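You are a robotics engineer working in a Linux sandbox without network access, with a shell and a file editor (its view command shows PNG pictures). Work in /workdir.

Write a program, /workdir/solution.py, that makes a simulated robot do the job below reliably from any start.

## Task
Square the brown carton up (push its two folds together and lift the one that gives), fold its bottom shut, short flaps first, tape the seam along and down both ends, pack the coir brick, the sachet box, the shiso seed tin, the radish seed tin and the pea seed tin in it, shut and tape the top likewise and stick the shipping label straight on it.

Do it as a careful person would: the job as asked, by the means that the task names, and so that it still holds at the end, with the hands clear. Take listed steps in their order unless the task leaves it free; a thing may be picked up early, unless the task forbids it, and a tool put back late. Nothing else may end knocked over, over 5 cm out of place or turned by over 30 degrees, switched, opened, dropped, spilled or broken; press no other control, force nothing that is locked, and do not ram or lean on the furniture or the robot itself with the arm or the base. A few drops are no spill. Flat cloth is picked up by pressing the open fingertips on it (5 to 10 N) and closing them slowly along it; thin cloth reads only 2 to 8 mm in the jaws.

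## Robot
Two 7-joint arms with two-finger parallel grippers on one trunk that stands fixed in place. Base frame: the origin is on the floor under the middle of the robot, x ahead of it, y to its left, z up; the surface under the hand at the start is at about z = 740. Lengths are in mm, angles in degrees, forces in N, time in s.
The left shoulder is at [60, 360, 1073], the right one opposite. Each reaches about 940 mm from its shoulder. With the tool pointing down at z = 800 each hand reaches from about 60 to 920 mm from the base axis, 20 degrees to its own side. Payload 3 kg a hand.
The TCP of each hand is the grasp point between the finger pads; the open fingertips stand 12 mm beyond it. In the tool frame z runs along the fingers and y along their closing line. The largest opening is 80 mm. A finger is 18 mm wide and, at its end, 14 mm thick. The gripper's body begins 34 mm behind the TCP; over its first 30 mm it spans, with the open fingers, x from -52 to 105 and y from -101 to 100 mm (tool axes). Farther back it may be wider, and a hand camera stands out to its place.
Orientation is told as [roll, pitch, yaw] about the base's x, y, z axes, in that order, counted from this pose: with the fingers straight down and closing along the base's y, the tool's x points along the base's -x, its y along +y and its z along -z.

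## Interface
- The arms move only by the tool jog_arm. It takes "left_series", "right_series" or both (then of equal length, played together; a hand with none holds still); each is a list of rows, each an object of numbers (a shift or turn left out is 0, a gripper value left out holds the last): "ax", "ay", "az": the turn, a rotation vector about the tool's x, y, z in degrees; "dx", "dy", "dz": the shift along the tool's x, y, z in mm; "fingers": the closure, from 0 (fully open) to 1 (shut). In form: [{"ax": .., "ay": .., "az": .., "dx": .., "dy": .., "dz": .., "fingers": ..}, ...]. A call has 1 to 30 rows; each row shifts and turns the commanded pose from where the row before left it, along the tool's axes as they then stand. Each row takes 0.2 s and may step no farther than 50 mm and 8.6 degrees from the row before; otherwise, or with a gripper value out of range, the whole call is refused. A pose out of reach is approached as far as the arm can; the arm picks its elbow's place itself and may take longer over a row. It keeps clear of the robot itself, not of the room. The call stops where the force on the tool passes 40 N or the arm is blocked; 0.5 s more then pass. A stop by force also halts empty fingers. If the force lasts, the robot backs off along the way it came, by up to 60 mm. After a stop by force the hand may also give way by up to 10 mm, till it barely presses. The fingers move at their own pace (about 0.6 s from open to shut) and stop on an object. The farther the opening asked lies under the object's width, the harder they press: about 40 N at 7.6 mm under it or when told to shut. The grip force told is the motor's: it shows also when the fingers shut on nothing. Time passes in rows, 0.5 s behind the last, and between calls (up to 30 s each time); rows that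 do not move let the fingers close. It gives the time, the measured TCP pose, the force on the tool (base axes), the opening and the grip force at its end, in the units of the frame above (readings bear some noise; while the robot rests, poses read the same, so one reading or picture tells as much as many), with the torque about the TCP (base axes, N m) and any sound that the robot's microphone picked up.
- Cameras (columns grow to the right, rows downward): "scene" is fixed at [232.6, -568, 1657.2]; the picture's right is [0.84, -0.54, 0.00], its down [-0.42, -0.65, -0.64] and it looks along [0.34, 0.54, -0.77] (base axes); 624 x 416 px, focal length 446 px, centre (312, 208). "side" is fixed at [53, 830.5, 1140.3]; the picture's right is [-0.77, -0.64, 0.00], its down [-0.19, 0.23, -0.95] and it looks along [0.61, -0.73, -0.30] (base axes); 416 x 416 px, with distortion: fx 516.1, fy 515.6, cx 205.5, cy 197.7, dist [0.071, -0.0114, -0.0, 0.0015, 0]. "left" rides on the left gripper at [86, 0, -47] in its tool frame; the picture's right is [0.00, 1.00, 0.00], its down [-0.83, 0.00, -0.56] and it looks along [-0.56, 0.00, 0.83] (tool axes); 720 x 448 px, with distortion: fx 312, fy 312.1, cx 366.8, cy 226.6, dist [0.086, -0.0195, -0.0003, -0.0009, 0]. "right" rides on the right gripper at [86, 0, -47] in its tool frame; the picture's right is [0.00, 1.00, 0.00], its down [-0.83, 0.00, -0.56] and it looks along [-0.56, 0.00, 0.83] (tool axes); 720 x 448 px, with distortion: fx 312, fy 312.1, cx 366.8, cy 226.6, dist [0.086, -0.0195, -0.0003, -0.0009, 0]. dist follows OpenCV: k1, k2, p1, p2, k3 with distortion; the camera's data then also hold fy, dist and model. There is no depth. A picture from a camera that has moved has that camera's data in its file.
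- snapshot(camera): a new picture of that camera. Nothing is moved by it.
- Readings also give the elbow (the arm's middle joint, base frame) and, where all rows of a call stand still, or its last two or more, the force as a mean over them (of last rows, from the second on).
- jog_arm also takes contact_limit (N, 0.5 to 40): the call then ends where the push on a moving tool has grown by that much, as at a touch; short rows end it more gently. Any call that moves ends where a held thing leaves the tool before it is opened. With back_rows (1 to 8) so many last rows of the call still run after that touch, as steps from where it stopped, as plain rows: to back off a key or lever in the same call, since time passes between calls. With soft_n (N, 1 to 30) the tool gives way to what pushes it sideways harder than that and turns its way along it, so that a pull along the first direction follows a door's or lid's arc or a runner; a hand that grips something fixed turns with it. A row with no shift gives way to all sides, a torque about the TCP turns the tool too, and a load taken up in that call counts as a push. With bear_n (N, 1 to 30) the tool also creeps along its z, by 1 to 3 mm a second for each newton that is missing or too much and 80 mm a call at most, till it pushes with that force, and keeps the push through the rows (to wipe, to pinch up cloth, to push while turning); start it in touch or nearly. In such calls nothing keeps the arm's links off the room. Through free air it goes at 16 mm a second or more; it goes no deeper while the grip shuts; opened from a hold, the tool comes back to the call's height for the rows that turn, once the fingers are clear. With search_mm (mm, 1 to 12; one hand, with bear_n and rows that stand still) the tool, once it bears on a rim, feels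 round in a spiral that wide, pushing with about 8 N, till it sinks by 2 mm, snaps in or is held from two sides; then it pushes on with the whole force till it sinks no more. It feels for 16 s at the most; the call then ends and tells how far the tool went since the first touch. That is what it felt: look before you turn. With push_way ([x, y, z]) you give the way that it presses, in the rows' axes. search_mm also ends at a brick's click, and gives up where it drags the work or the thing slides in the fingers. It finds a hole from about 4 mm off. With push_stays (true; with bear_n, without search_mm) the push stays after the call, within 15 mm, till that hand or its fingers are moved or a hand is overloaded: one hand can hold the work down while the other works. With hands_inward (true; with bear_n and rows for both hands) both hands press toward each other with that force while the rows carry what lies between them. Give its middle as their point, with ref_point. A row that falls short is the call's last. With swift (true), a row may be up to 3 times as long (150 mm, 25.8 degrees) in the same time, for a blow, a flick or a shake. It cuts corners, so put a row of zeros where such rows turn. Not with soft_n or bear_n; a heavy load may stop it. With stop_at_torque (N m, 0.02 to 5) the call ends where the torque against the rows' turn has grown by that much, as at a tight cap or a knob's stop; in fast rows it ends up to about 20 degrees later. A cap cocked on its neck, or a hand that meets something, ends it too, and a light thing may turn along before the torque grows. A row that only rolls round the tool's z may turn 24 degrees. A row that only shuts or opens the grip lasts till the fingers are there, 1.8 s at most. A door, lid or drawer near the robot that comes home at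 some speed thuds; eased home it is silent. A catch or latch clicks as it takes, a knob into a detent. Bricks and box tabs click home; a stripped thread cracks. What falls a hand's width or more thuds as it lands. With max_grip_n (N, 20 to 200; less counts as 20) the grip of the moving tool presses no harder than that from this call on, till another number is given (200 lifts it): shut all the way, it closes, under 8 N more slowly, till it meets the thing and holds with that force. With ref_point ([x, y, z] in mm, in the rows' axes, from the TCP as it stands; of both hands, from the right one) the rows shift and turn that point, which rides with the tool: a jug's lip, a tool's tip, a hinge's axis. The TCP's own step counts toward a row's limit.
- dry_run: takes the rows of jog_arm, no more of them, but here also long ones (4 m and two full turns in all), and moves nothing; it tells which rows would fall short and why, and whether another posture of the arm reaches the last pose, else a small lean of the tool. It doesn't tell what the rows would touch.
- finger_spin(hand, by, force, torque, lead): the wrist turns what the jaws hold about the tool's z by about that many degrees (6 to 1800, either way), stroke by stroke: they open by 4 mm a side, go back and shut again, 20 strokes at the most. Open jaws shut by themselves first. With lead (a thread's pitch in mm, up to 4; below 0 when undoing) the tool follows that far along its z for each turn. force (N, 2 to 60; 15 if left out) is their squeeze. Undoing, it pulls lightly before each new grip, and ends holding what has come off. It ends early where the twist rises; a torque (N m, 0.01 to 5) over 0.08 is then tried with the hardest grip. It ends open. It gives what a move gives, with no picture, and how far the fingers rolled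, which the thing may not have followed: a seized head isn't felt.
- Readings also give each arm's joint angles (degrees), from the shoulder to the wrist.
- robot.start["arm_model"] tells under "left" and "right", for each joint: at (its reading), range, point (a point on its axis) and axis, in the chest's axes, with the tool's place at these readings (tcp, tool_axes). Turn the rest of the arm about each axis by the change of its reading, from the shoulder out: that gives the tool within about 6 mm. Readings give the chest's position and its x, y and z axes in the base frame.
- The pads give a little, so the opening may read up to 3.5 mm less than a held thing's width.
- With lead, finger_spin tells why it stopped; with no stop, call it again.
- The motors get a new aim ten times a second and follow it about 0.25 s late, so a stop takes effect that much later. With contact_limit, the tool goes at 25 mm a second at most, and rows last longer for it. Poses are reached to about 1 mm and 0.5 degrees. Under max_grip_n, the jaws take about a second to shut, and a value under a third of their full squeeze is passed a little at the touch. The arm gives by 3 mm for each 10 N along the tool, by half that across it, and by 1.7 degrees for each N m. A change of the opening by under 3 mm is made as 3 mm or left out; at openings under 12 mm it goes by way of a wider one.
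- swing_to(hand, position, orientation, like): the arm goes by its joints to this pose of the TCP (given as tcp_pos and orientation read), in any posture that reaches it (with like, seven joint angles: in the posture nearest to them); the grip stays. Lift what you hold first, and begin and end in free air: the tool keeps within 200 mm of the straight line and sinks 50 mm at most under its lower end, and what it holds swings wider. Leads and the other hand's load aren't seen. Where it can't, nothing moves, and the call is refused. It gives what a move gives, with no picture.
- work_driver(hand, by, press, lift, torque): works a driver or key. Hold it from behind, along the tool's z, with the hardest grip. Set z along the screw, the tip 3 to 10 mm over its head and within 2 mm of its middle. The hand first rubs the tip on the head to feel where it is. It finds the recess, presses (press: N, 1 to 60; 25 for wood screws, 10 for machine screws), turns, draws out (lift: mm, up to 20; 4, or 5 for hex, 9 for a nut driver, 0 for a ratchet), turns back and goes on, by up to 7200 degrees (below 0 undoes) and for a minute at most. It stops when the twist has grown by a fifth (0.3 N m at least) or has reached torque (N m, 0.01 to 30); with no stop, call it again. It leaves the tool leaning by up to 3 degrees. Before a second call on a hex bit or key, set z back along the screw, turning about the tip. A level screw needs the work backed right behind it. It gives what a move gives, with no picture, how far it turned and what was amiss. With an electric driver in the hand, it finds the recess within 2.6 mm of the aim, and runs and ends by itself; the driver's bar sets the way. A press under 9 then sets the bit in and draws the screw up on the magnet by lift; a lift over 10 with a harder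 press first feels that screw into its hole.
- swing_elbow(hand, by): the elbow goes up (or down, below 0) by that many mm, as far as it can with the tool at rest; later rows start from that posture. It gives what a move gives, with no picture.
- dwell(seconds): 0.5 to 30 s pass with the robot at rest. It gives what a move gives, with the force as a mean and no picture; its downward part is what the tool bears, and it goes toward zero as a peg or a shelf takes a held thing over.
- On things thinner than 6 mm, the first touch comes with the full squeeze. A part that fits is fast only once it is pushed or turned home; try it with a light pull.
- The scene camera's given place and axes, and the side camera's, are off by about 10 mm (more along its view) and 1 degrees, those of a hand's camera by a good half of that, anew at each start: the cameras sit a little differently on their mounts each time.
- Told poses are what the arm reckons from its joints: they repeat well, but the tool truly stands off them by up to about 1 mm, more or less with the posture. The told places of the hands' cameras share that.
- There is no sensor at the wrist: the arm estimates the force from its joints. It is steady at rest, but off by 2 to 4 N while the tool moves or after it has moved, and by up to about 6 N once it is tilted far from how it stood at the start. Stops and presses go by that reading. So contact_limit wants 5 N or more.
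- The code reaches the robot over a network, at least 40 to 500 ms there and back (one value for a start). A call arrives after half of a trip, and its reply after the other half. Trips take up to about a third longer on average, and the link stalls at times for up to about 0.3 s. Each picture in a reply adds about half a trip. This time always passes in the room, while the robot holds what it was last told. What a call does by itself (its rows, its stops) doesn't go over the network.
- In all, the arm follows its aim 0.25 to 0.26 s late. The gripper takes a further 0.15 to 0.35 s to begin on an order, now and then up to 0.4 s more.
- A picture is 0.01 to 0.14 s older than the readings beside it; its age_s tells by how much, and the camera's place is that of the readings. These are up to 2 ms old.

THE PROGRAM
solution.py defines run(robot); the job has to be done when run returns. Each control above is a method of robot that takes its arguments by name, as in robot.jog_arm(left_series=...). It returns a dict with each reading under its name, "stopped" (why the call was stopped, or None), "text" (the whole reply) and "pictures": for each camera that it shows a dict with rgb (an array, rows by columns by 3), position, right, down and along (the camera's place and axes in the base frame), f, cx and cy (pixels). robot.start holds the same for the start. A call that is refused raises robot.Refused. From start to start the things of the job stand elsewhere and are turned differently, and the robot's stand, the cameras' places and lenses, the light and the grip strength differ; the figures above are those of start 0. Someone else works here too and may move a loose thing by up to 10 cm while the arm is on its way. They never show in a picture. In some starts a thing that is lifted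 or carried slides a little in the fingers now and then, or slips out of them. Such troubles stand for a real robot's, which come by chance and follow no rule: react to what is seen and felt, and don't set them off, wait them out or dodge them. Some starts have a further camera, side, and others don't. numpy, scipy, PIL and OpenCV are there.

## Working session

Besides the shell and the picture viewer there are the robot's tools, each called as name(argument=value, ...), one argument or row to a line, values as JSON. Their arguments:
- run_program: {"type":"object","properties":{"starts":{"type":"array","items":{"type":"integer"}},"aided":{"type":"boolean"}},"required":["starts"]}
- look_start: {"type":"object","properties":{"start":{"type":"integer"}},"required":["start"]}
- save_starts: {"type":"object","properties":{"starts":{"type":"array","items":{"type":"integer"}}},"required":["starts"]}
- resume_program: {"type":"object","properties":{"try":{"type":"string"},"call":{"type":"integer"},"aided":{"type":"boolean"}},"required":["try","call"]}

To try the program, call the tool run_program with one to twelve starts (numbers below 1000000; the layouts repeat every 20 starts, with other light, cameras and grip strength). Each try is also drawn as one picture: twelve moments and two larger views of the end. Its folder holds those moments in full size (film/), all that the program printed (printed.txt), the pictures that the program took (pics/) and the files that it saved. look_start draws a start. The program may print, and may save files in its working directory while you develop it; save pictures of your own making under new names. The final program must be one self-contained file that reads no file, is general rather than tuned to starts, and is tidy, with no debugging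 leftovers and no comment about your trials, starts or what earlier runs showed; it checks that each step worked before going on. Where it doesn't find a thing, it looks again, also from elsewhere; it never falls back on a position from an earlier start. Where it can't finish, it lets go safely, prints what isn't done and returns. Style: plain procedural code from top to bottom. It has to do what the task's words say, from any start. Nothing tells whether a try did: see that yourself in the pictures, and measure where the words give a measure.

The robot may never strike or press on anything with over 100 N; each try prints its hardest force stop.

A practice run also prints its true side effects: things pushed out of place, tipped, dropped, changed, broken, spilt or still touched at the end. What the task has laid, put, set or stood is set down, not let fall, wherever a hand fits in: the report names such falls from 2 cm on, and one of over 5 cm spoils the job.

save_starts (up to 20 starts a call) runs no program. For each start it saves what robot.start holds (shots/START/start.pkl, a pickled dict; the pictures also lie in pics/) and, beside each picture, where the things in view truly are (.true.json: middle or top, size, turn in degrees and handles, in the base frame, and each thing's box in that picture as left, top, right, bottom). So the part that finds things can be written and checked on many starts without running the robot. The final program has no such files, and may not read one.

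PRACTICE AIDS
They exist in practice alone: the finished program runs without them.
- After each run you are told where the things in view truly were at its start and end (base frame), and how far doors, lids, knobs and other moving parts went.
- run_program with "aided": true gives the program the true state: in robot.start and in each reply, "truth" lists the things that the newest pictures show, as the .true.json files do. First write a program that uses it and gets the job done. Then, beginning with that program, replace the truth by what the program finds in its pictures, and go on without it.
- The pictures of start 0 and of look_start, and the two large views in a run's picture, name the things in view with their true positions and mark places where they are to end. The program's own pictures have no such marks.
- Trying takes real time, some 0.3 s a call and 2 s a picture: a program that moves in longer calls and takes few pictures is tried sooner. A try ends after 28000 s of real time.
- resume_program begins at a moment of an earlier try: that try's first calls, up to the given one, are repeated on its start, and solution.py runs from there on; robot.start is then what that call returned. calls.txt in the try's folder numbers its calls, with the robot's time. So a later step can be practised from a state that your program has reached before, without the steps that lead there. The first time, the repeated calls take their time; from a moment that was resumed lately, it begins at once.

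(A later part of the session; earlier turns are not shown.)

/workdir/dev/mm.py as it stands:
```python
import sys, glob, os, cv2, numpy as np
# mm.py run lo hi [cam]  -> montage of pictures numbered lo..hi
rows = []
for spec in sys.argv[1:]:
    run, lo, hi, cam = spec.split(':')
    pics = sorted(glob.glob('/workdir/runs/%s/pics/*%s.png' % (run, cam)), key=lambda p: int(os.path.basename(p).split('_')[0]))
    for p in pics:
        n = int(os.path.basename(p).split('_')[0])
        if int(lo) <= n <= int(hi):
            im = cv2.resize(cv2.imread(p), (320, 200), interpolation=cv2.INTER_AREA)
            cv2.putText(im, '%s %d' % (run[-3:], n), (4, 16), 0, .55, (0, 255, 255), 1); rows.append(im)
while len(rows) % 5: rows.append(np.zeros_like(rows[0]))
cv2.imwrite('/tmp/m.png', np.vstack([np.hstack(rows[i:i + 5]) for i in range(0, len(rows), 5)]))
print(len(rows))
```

View /tmp/m1.png

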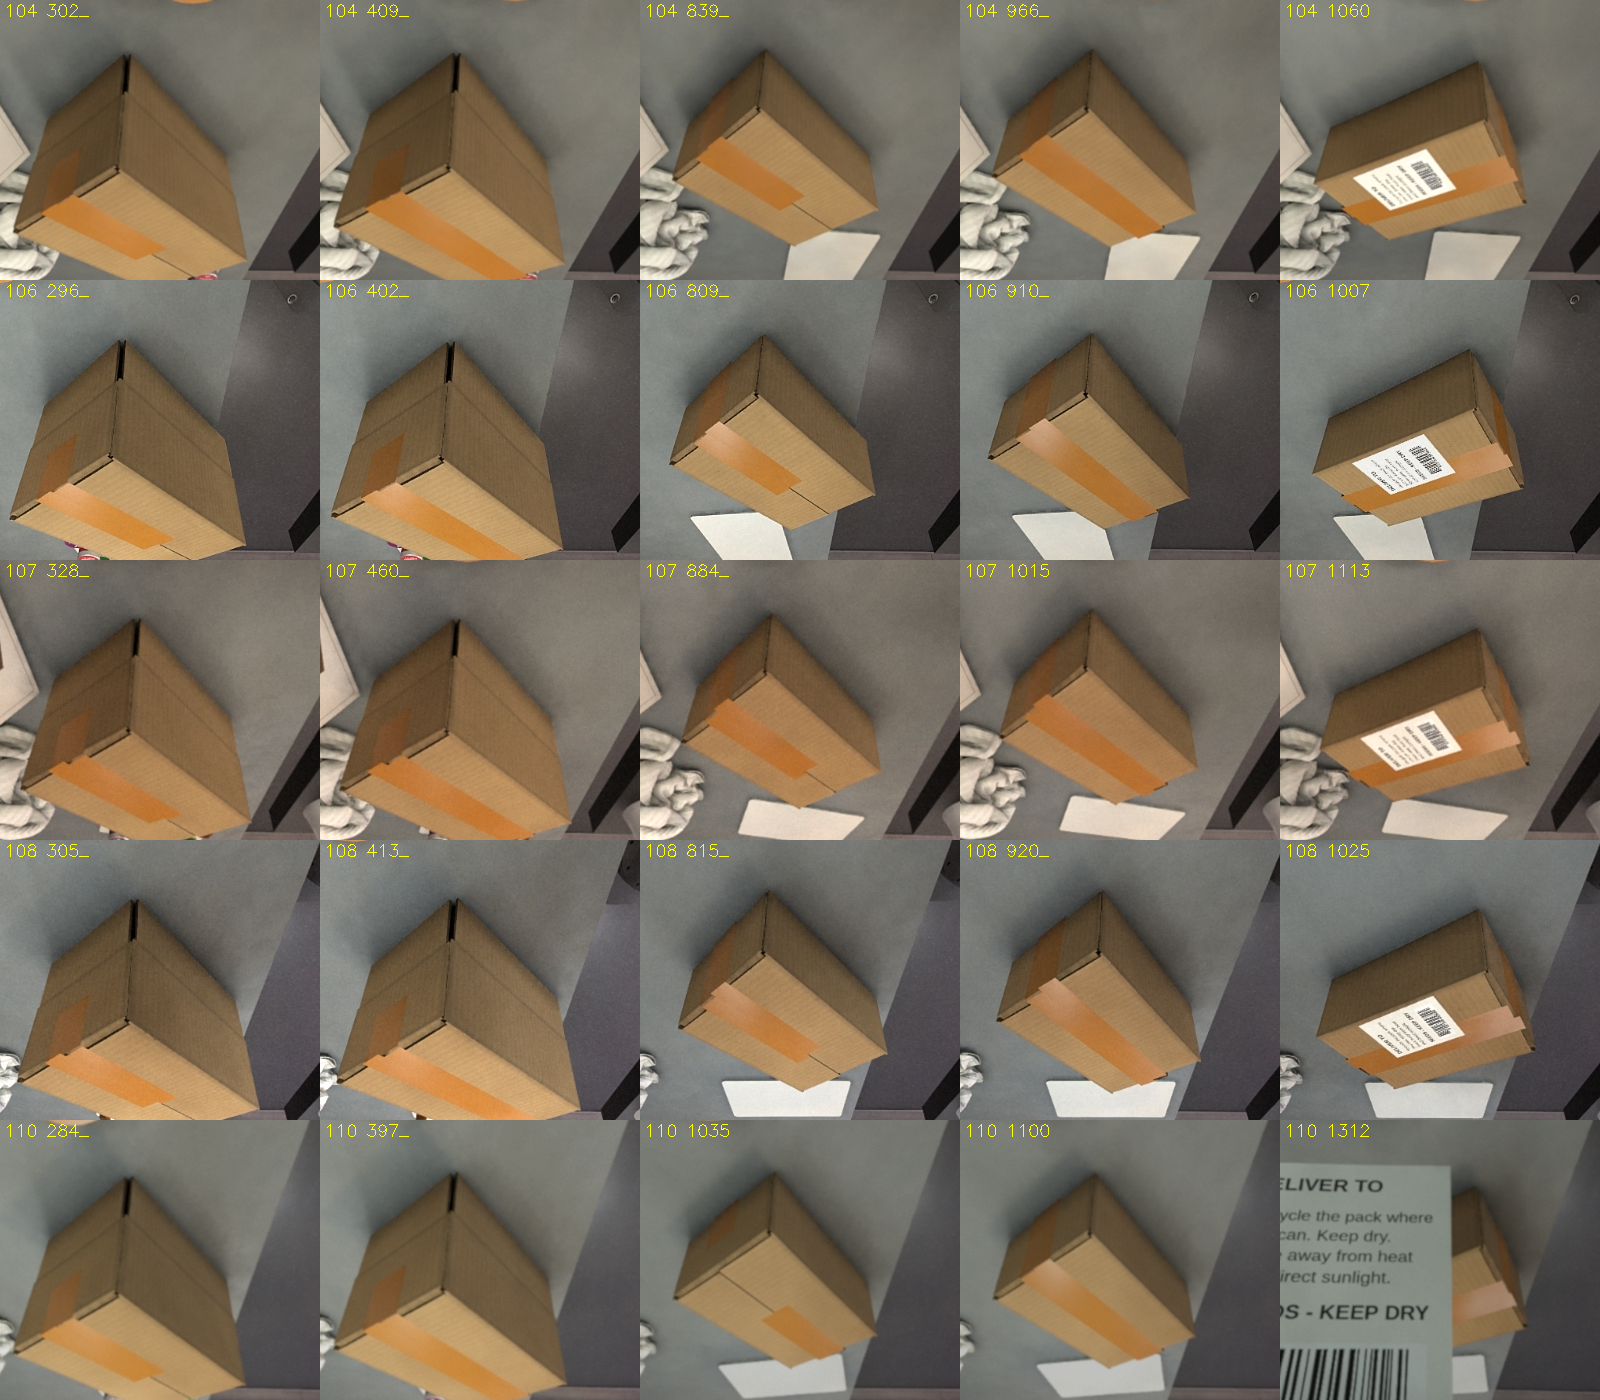

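View /tmp/m2.png

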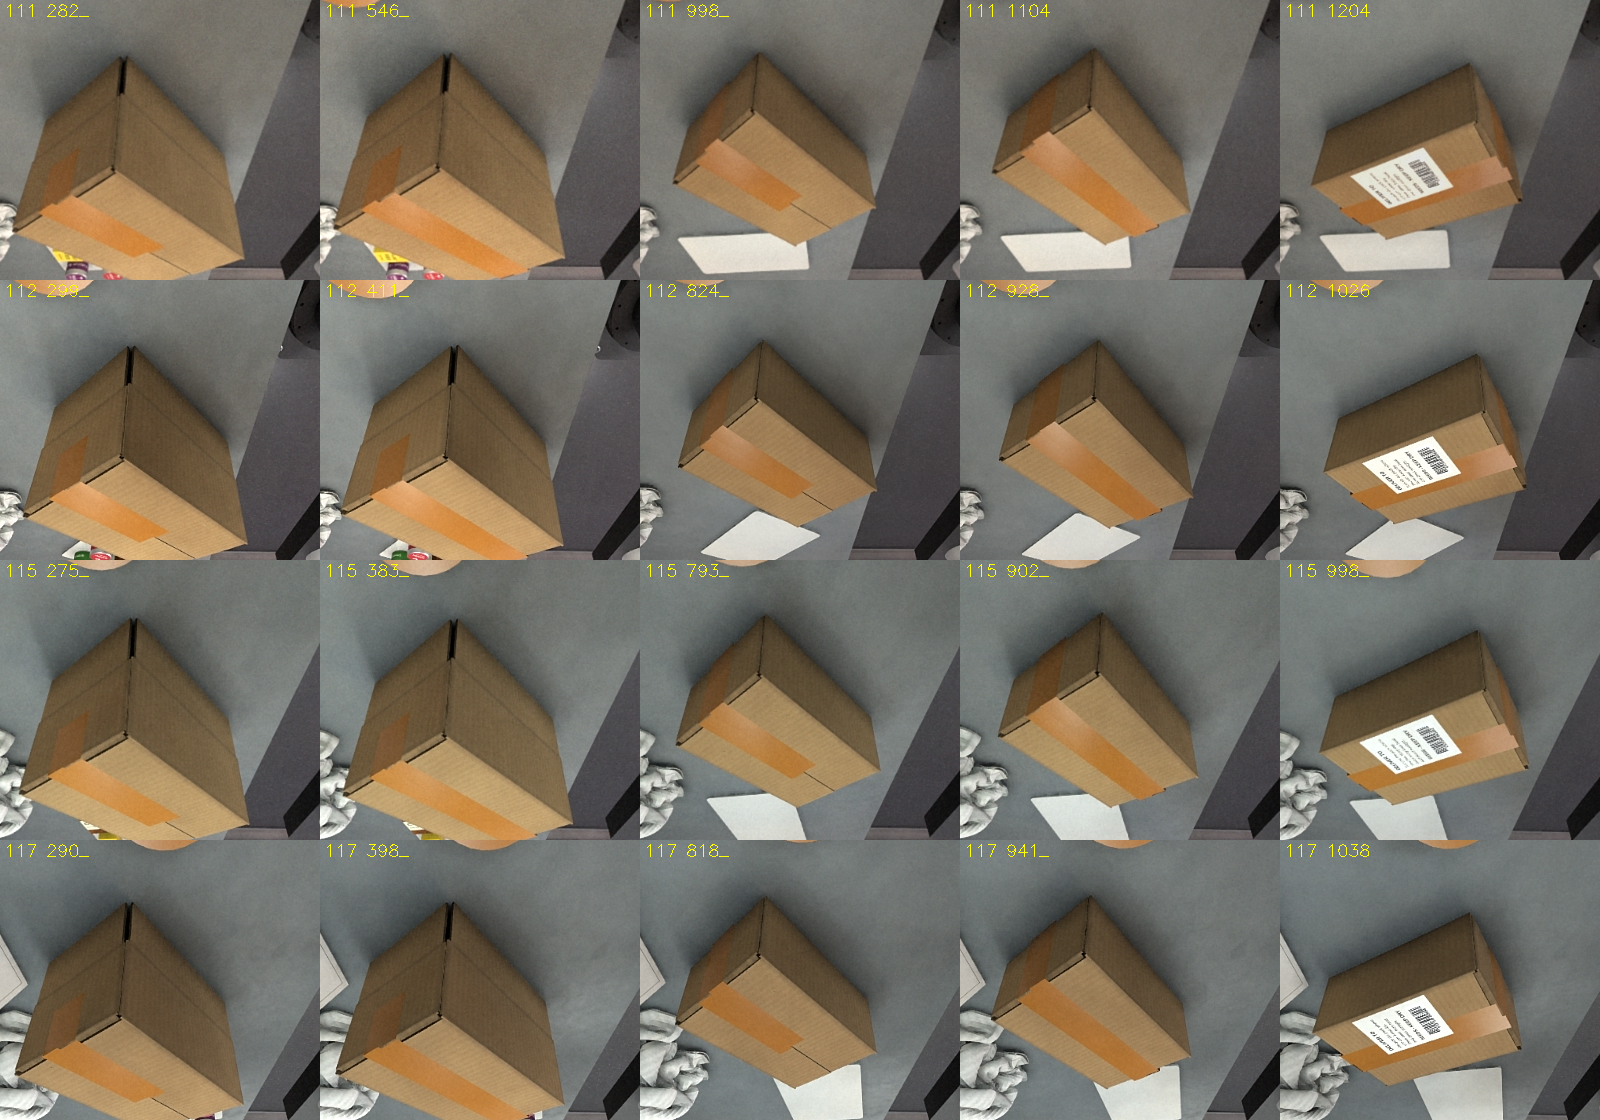

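View /tmp/m3.png

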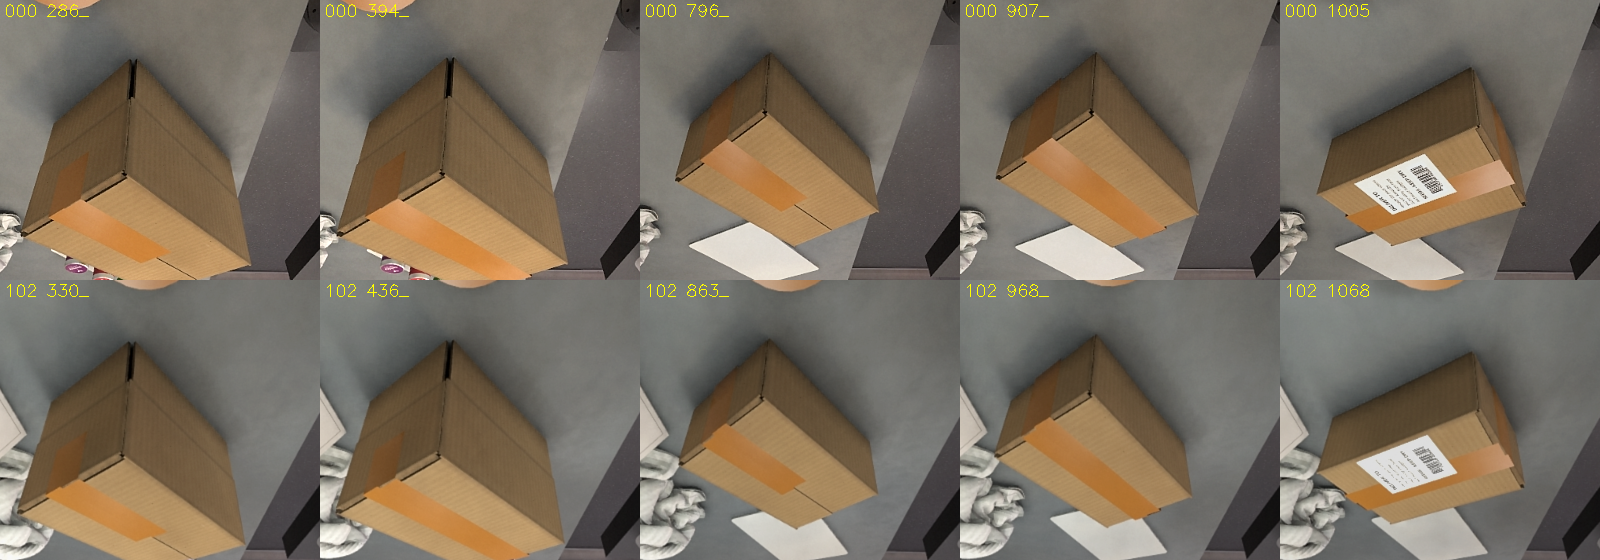

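```bash
cd /workdir; python3 dev/mm.py 160_start1110:1125:1195:left 160_start1110:1125:1200:right; cp /tmp/m.png /tmp/m1.png; python3 dev/mm.py 160_start1111:282:435:right 160_start1111:760:800:left; cp /tmp/m.png /tmp/m2.png; sed -n '1065,1130p' runs/160_start1110/calls.txt | cut -c1-170; grep -h -i "fall\|fell\|drop" runs/160_*/printed.txt runs/159_*/printed.txt | head
```

```text
5
45
1065 1813.6 s jog_arm
1066 1814.7 s jog_arm
1067 1816.8 s jog_arm
1068 1818.7 s jog_arm
1069 1820.0 s jog_arm
1070 1821.6 s jog_arm
1071 1823.7 s jog_arm
1072 1825.0 s jog_arm
1073 1825.1 s snapshot
1074 1826.5 s jog_arm
1075 1830.8 s jog_arm
1076 1833.1 s jog_arm
1077 1835.8 s jog_arm
1078 1837.1 s jog_arm
1079 1840.5 s jog_arm
1080 1841.8 s jog_arm
1081 1843.5 s jog_arm
1082 1844.8 s jog_arm
1083 1846.0 s jog_arm
1084 1847.7 s jog_arm
1085 1848.8 s jog_arm
1086 1849.9 s jog_arm
1087 1851.6 s jog_arm
1088 1852.7 s jog_arm
1089 1854.2 s jog_arm
1090 1855.8 s jog_arm
1091 1856.9 s jog_arm
1092 1858.2 s jog_arm
1093 1859.8 s jog_arm
1094 1860.9 s jog_arm
1095 1862.0 s jog_arm
1096 1863.7 s jog_arm
1097 1864.8 s jog_arm
1098 1866.2 s jog_arm
1099 1867.9 s jog_arm
1100 1869.0 s jog_arm
1101 1870.3 s jog_arm
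1102 1872.0 s jog_arm
1103 1873.1 s jog_arm
1104 1874.2 s jog_arm
1105 1875.8 s jog_arm
1106 1876.9 s jog_arm
1107 1878.4 s jog_arm
1108 1880.0 s jog_arm
1109 1881.2 s jog_arm
1110 1882.5 s jog_arm
1111 1884.2 s jog_arm
1112 1885.3 s jog_arm
1113 1886.3 s jog_arm
1114 1888.0 s jog_arm
1115 1889.1 s jog_arm
1116 1890.5 s jog_arm
1117 1892.4 s jog_arm
1118 1893.4 s jog_arm
1119 1894.9 s jog_arm
1120 1897.2 s jog_arm
1121 1898.8 s jog_arm
1122 1903.2 s jog_arm
1123 1904.1 s jog_arm
1124 1905.5 s jog_arm
1125 1905.8 s snapshot
1126 1906.1 s snapshot
1127 1912.0 s jog_arm
1128 1913.1 s jog_arm
1129 1914.0 s jog_arm
1130 1915.2 s jog_arm
```

View /tmp/m1.png

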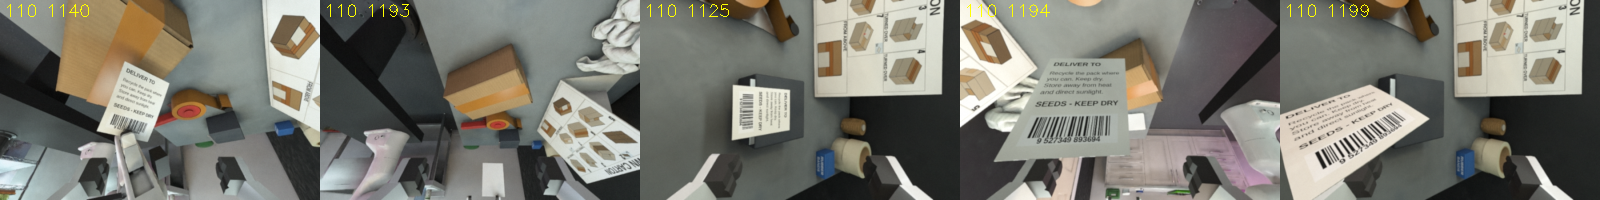

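View /tmp/m2.png

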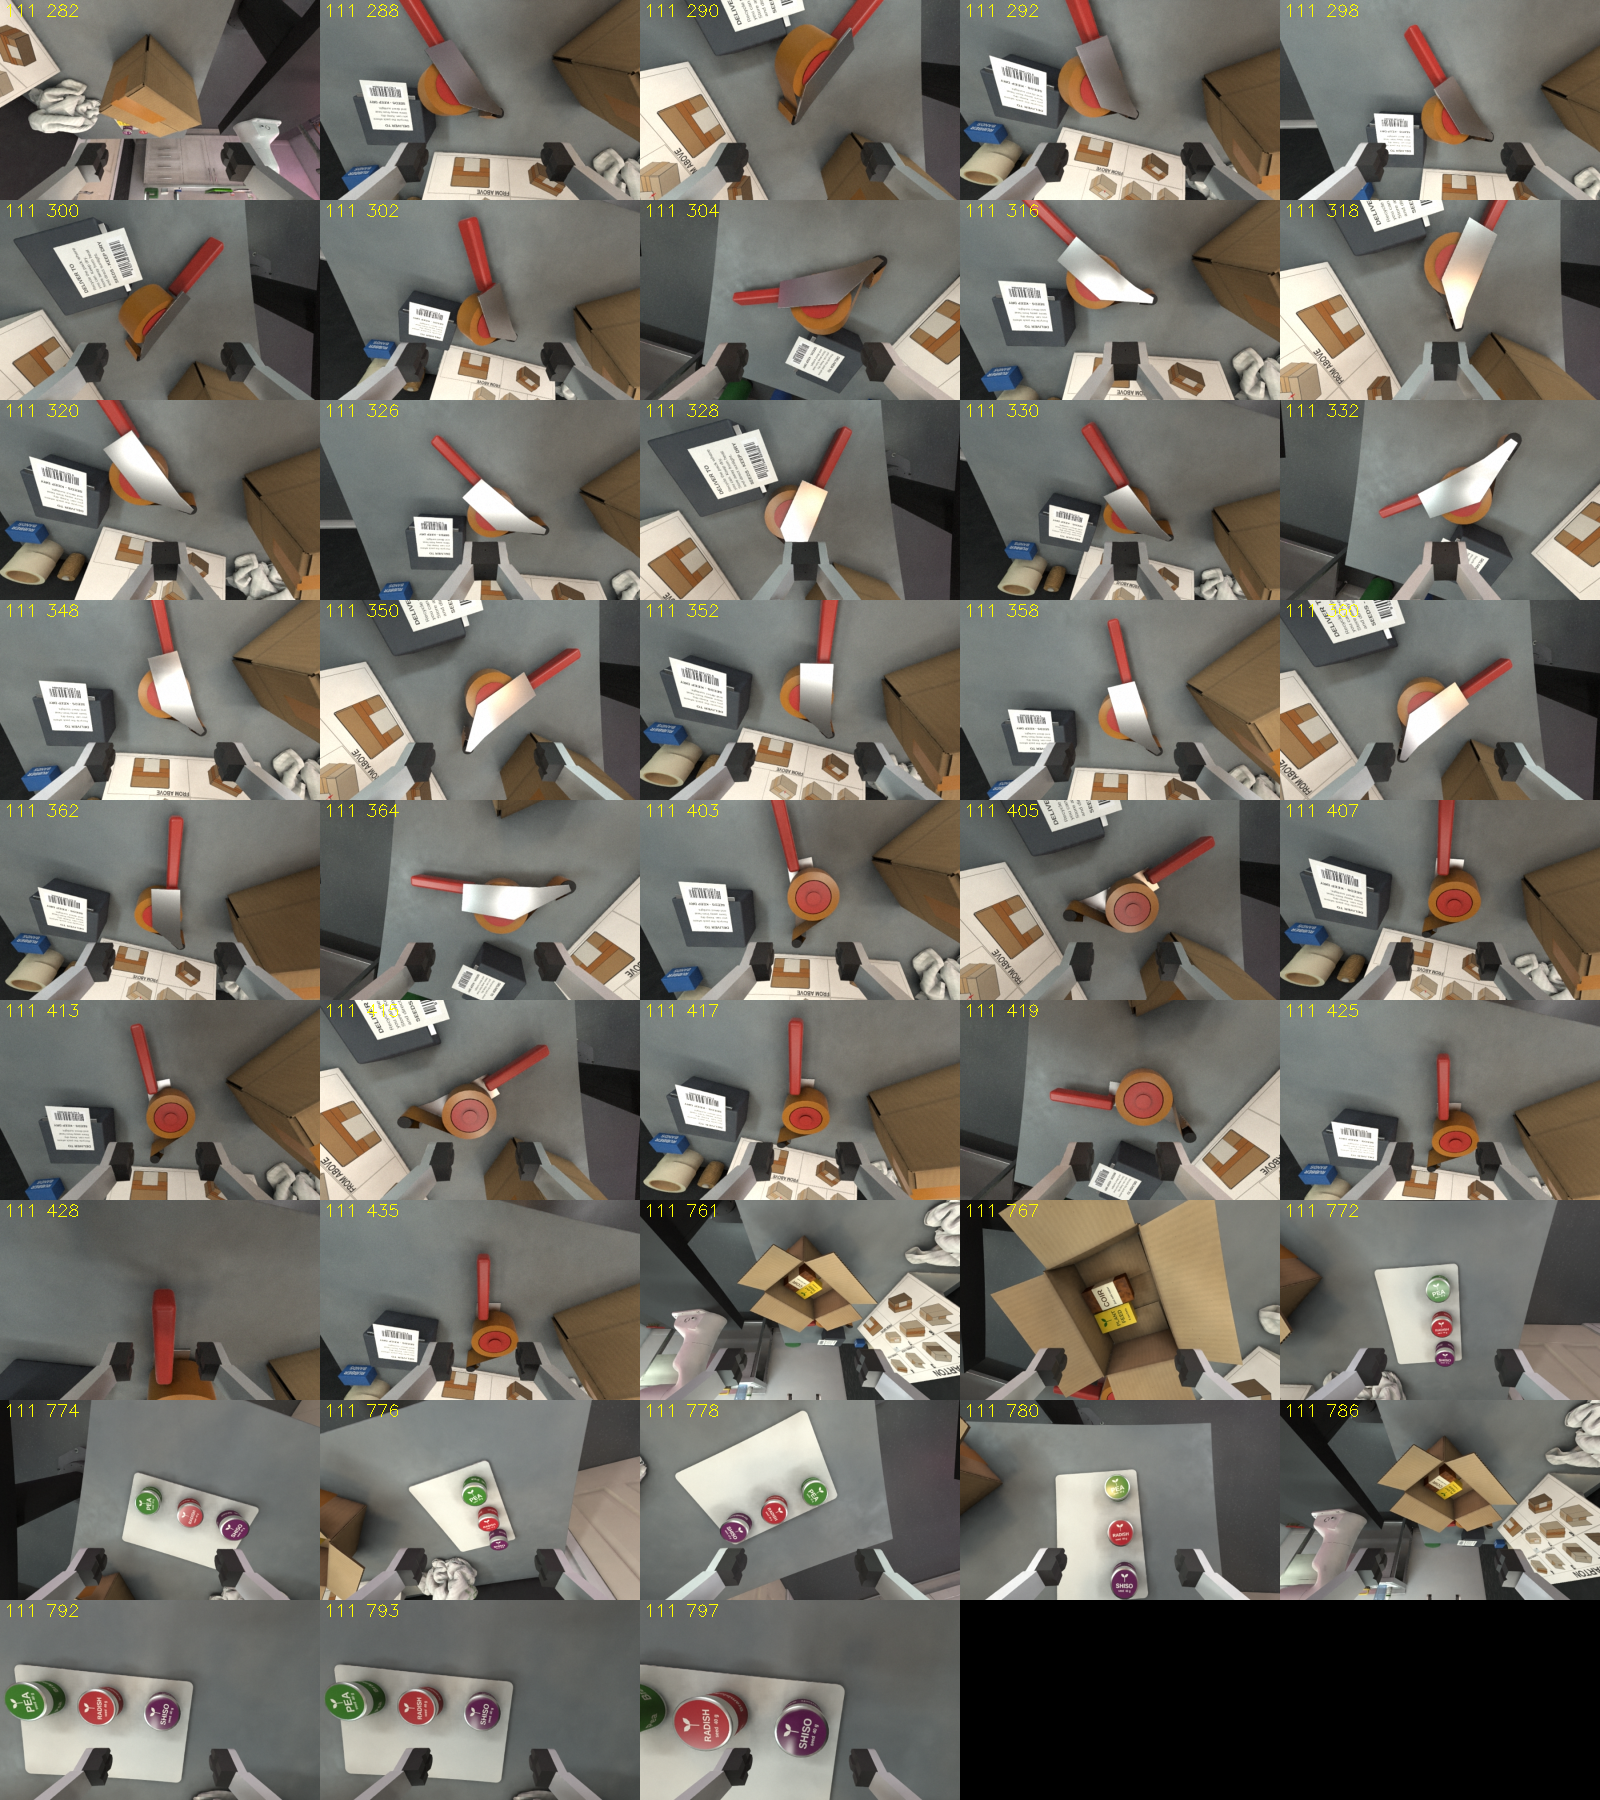

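```bash
cd /workdir; cmp solution.py dev/final_v6.py && echo same; grep -nE "open\(|pickle|truth|imwrite|print\(" solution.py; python3 dev/mm.py 160_start1110:600:705:left 160_start1111:740:762:left
```

```text
same
2001:            print('Stopped, because %s. Not done: %s.' % (reason, ', '.join(what for what, _ in STEPS[number:])))
2003:    print('The carton is packed, taped and labelled.')
30
```

View /tmp/m.png

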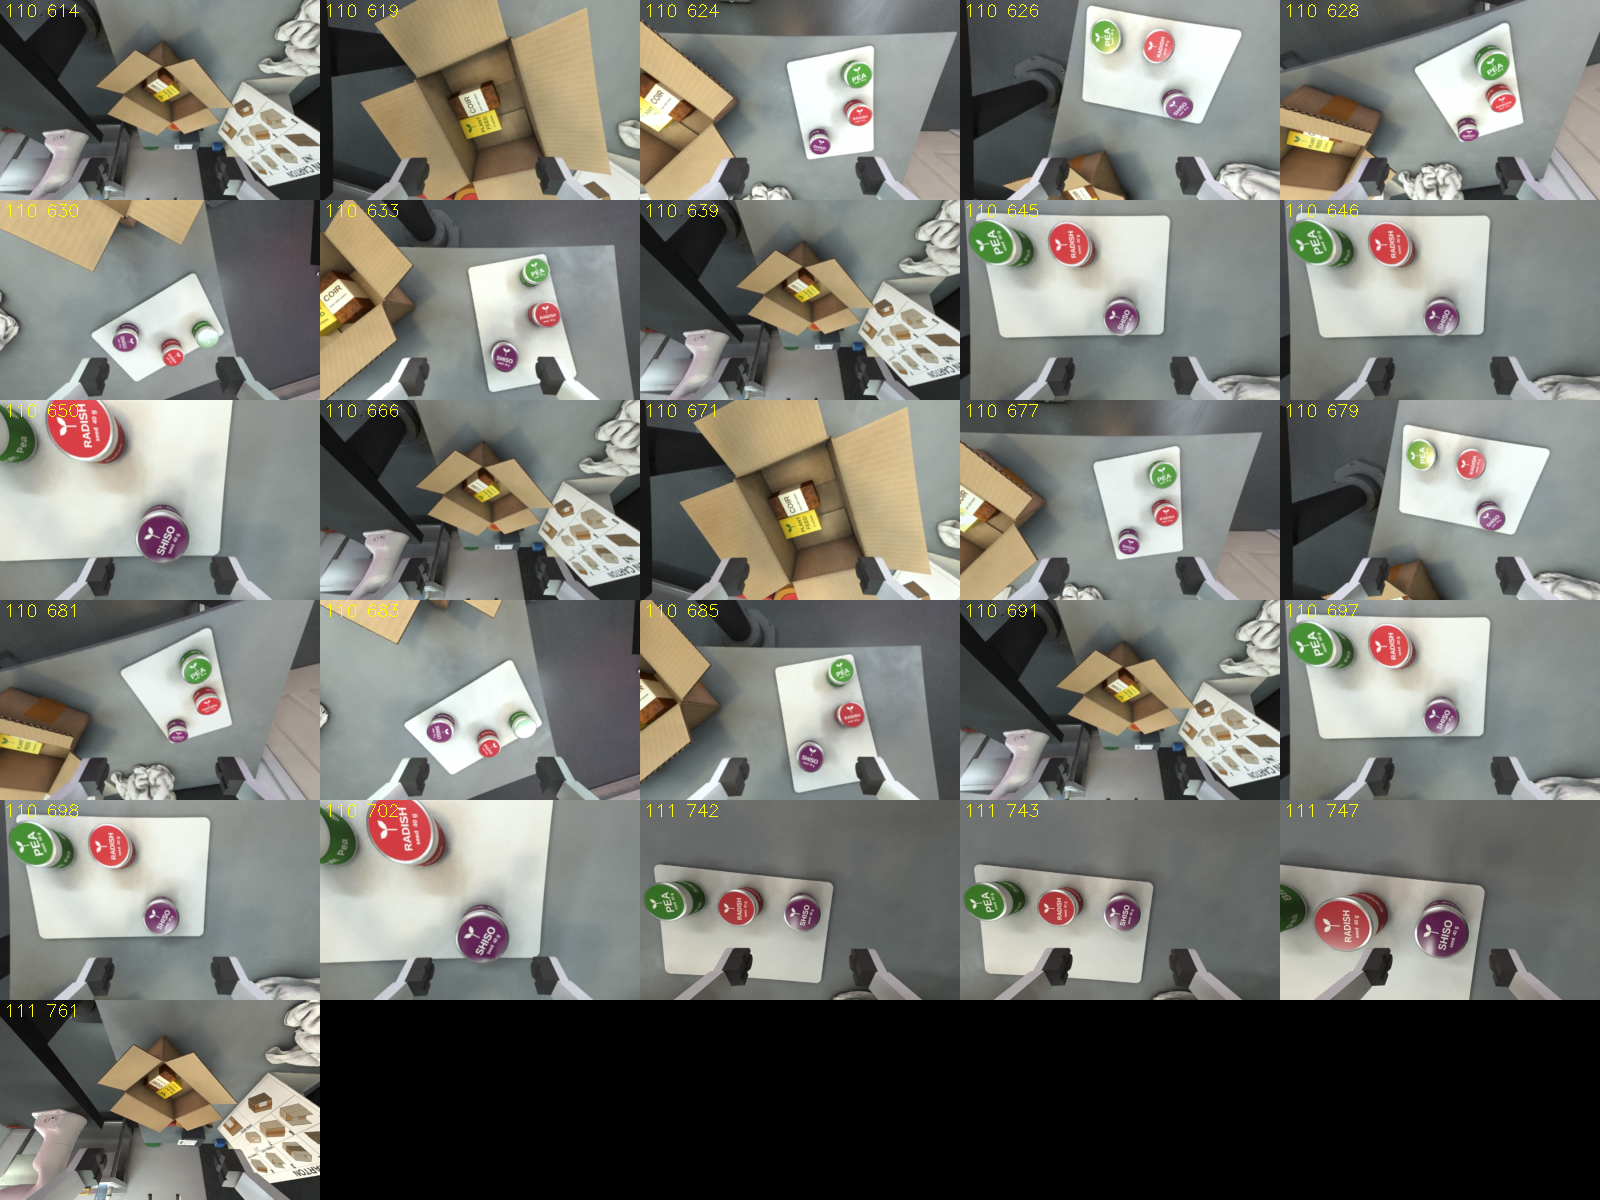

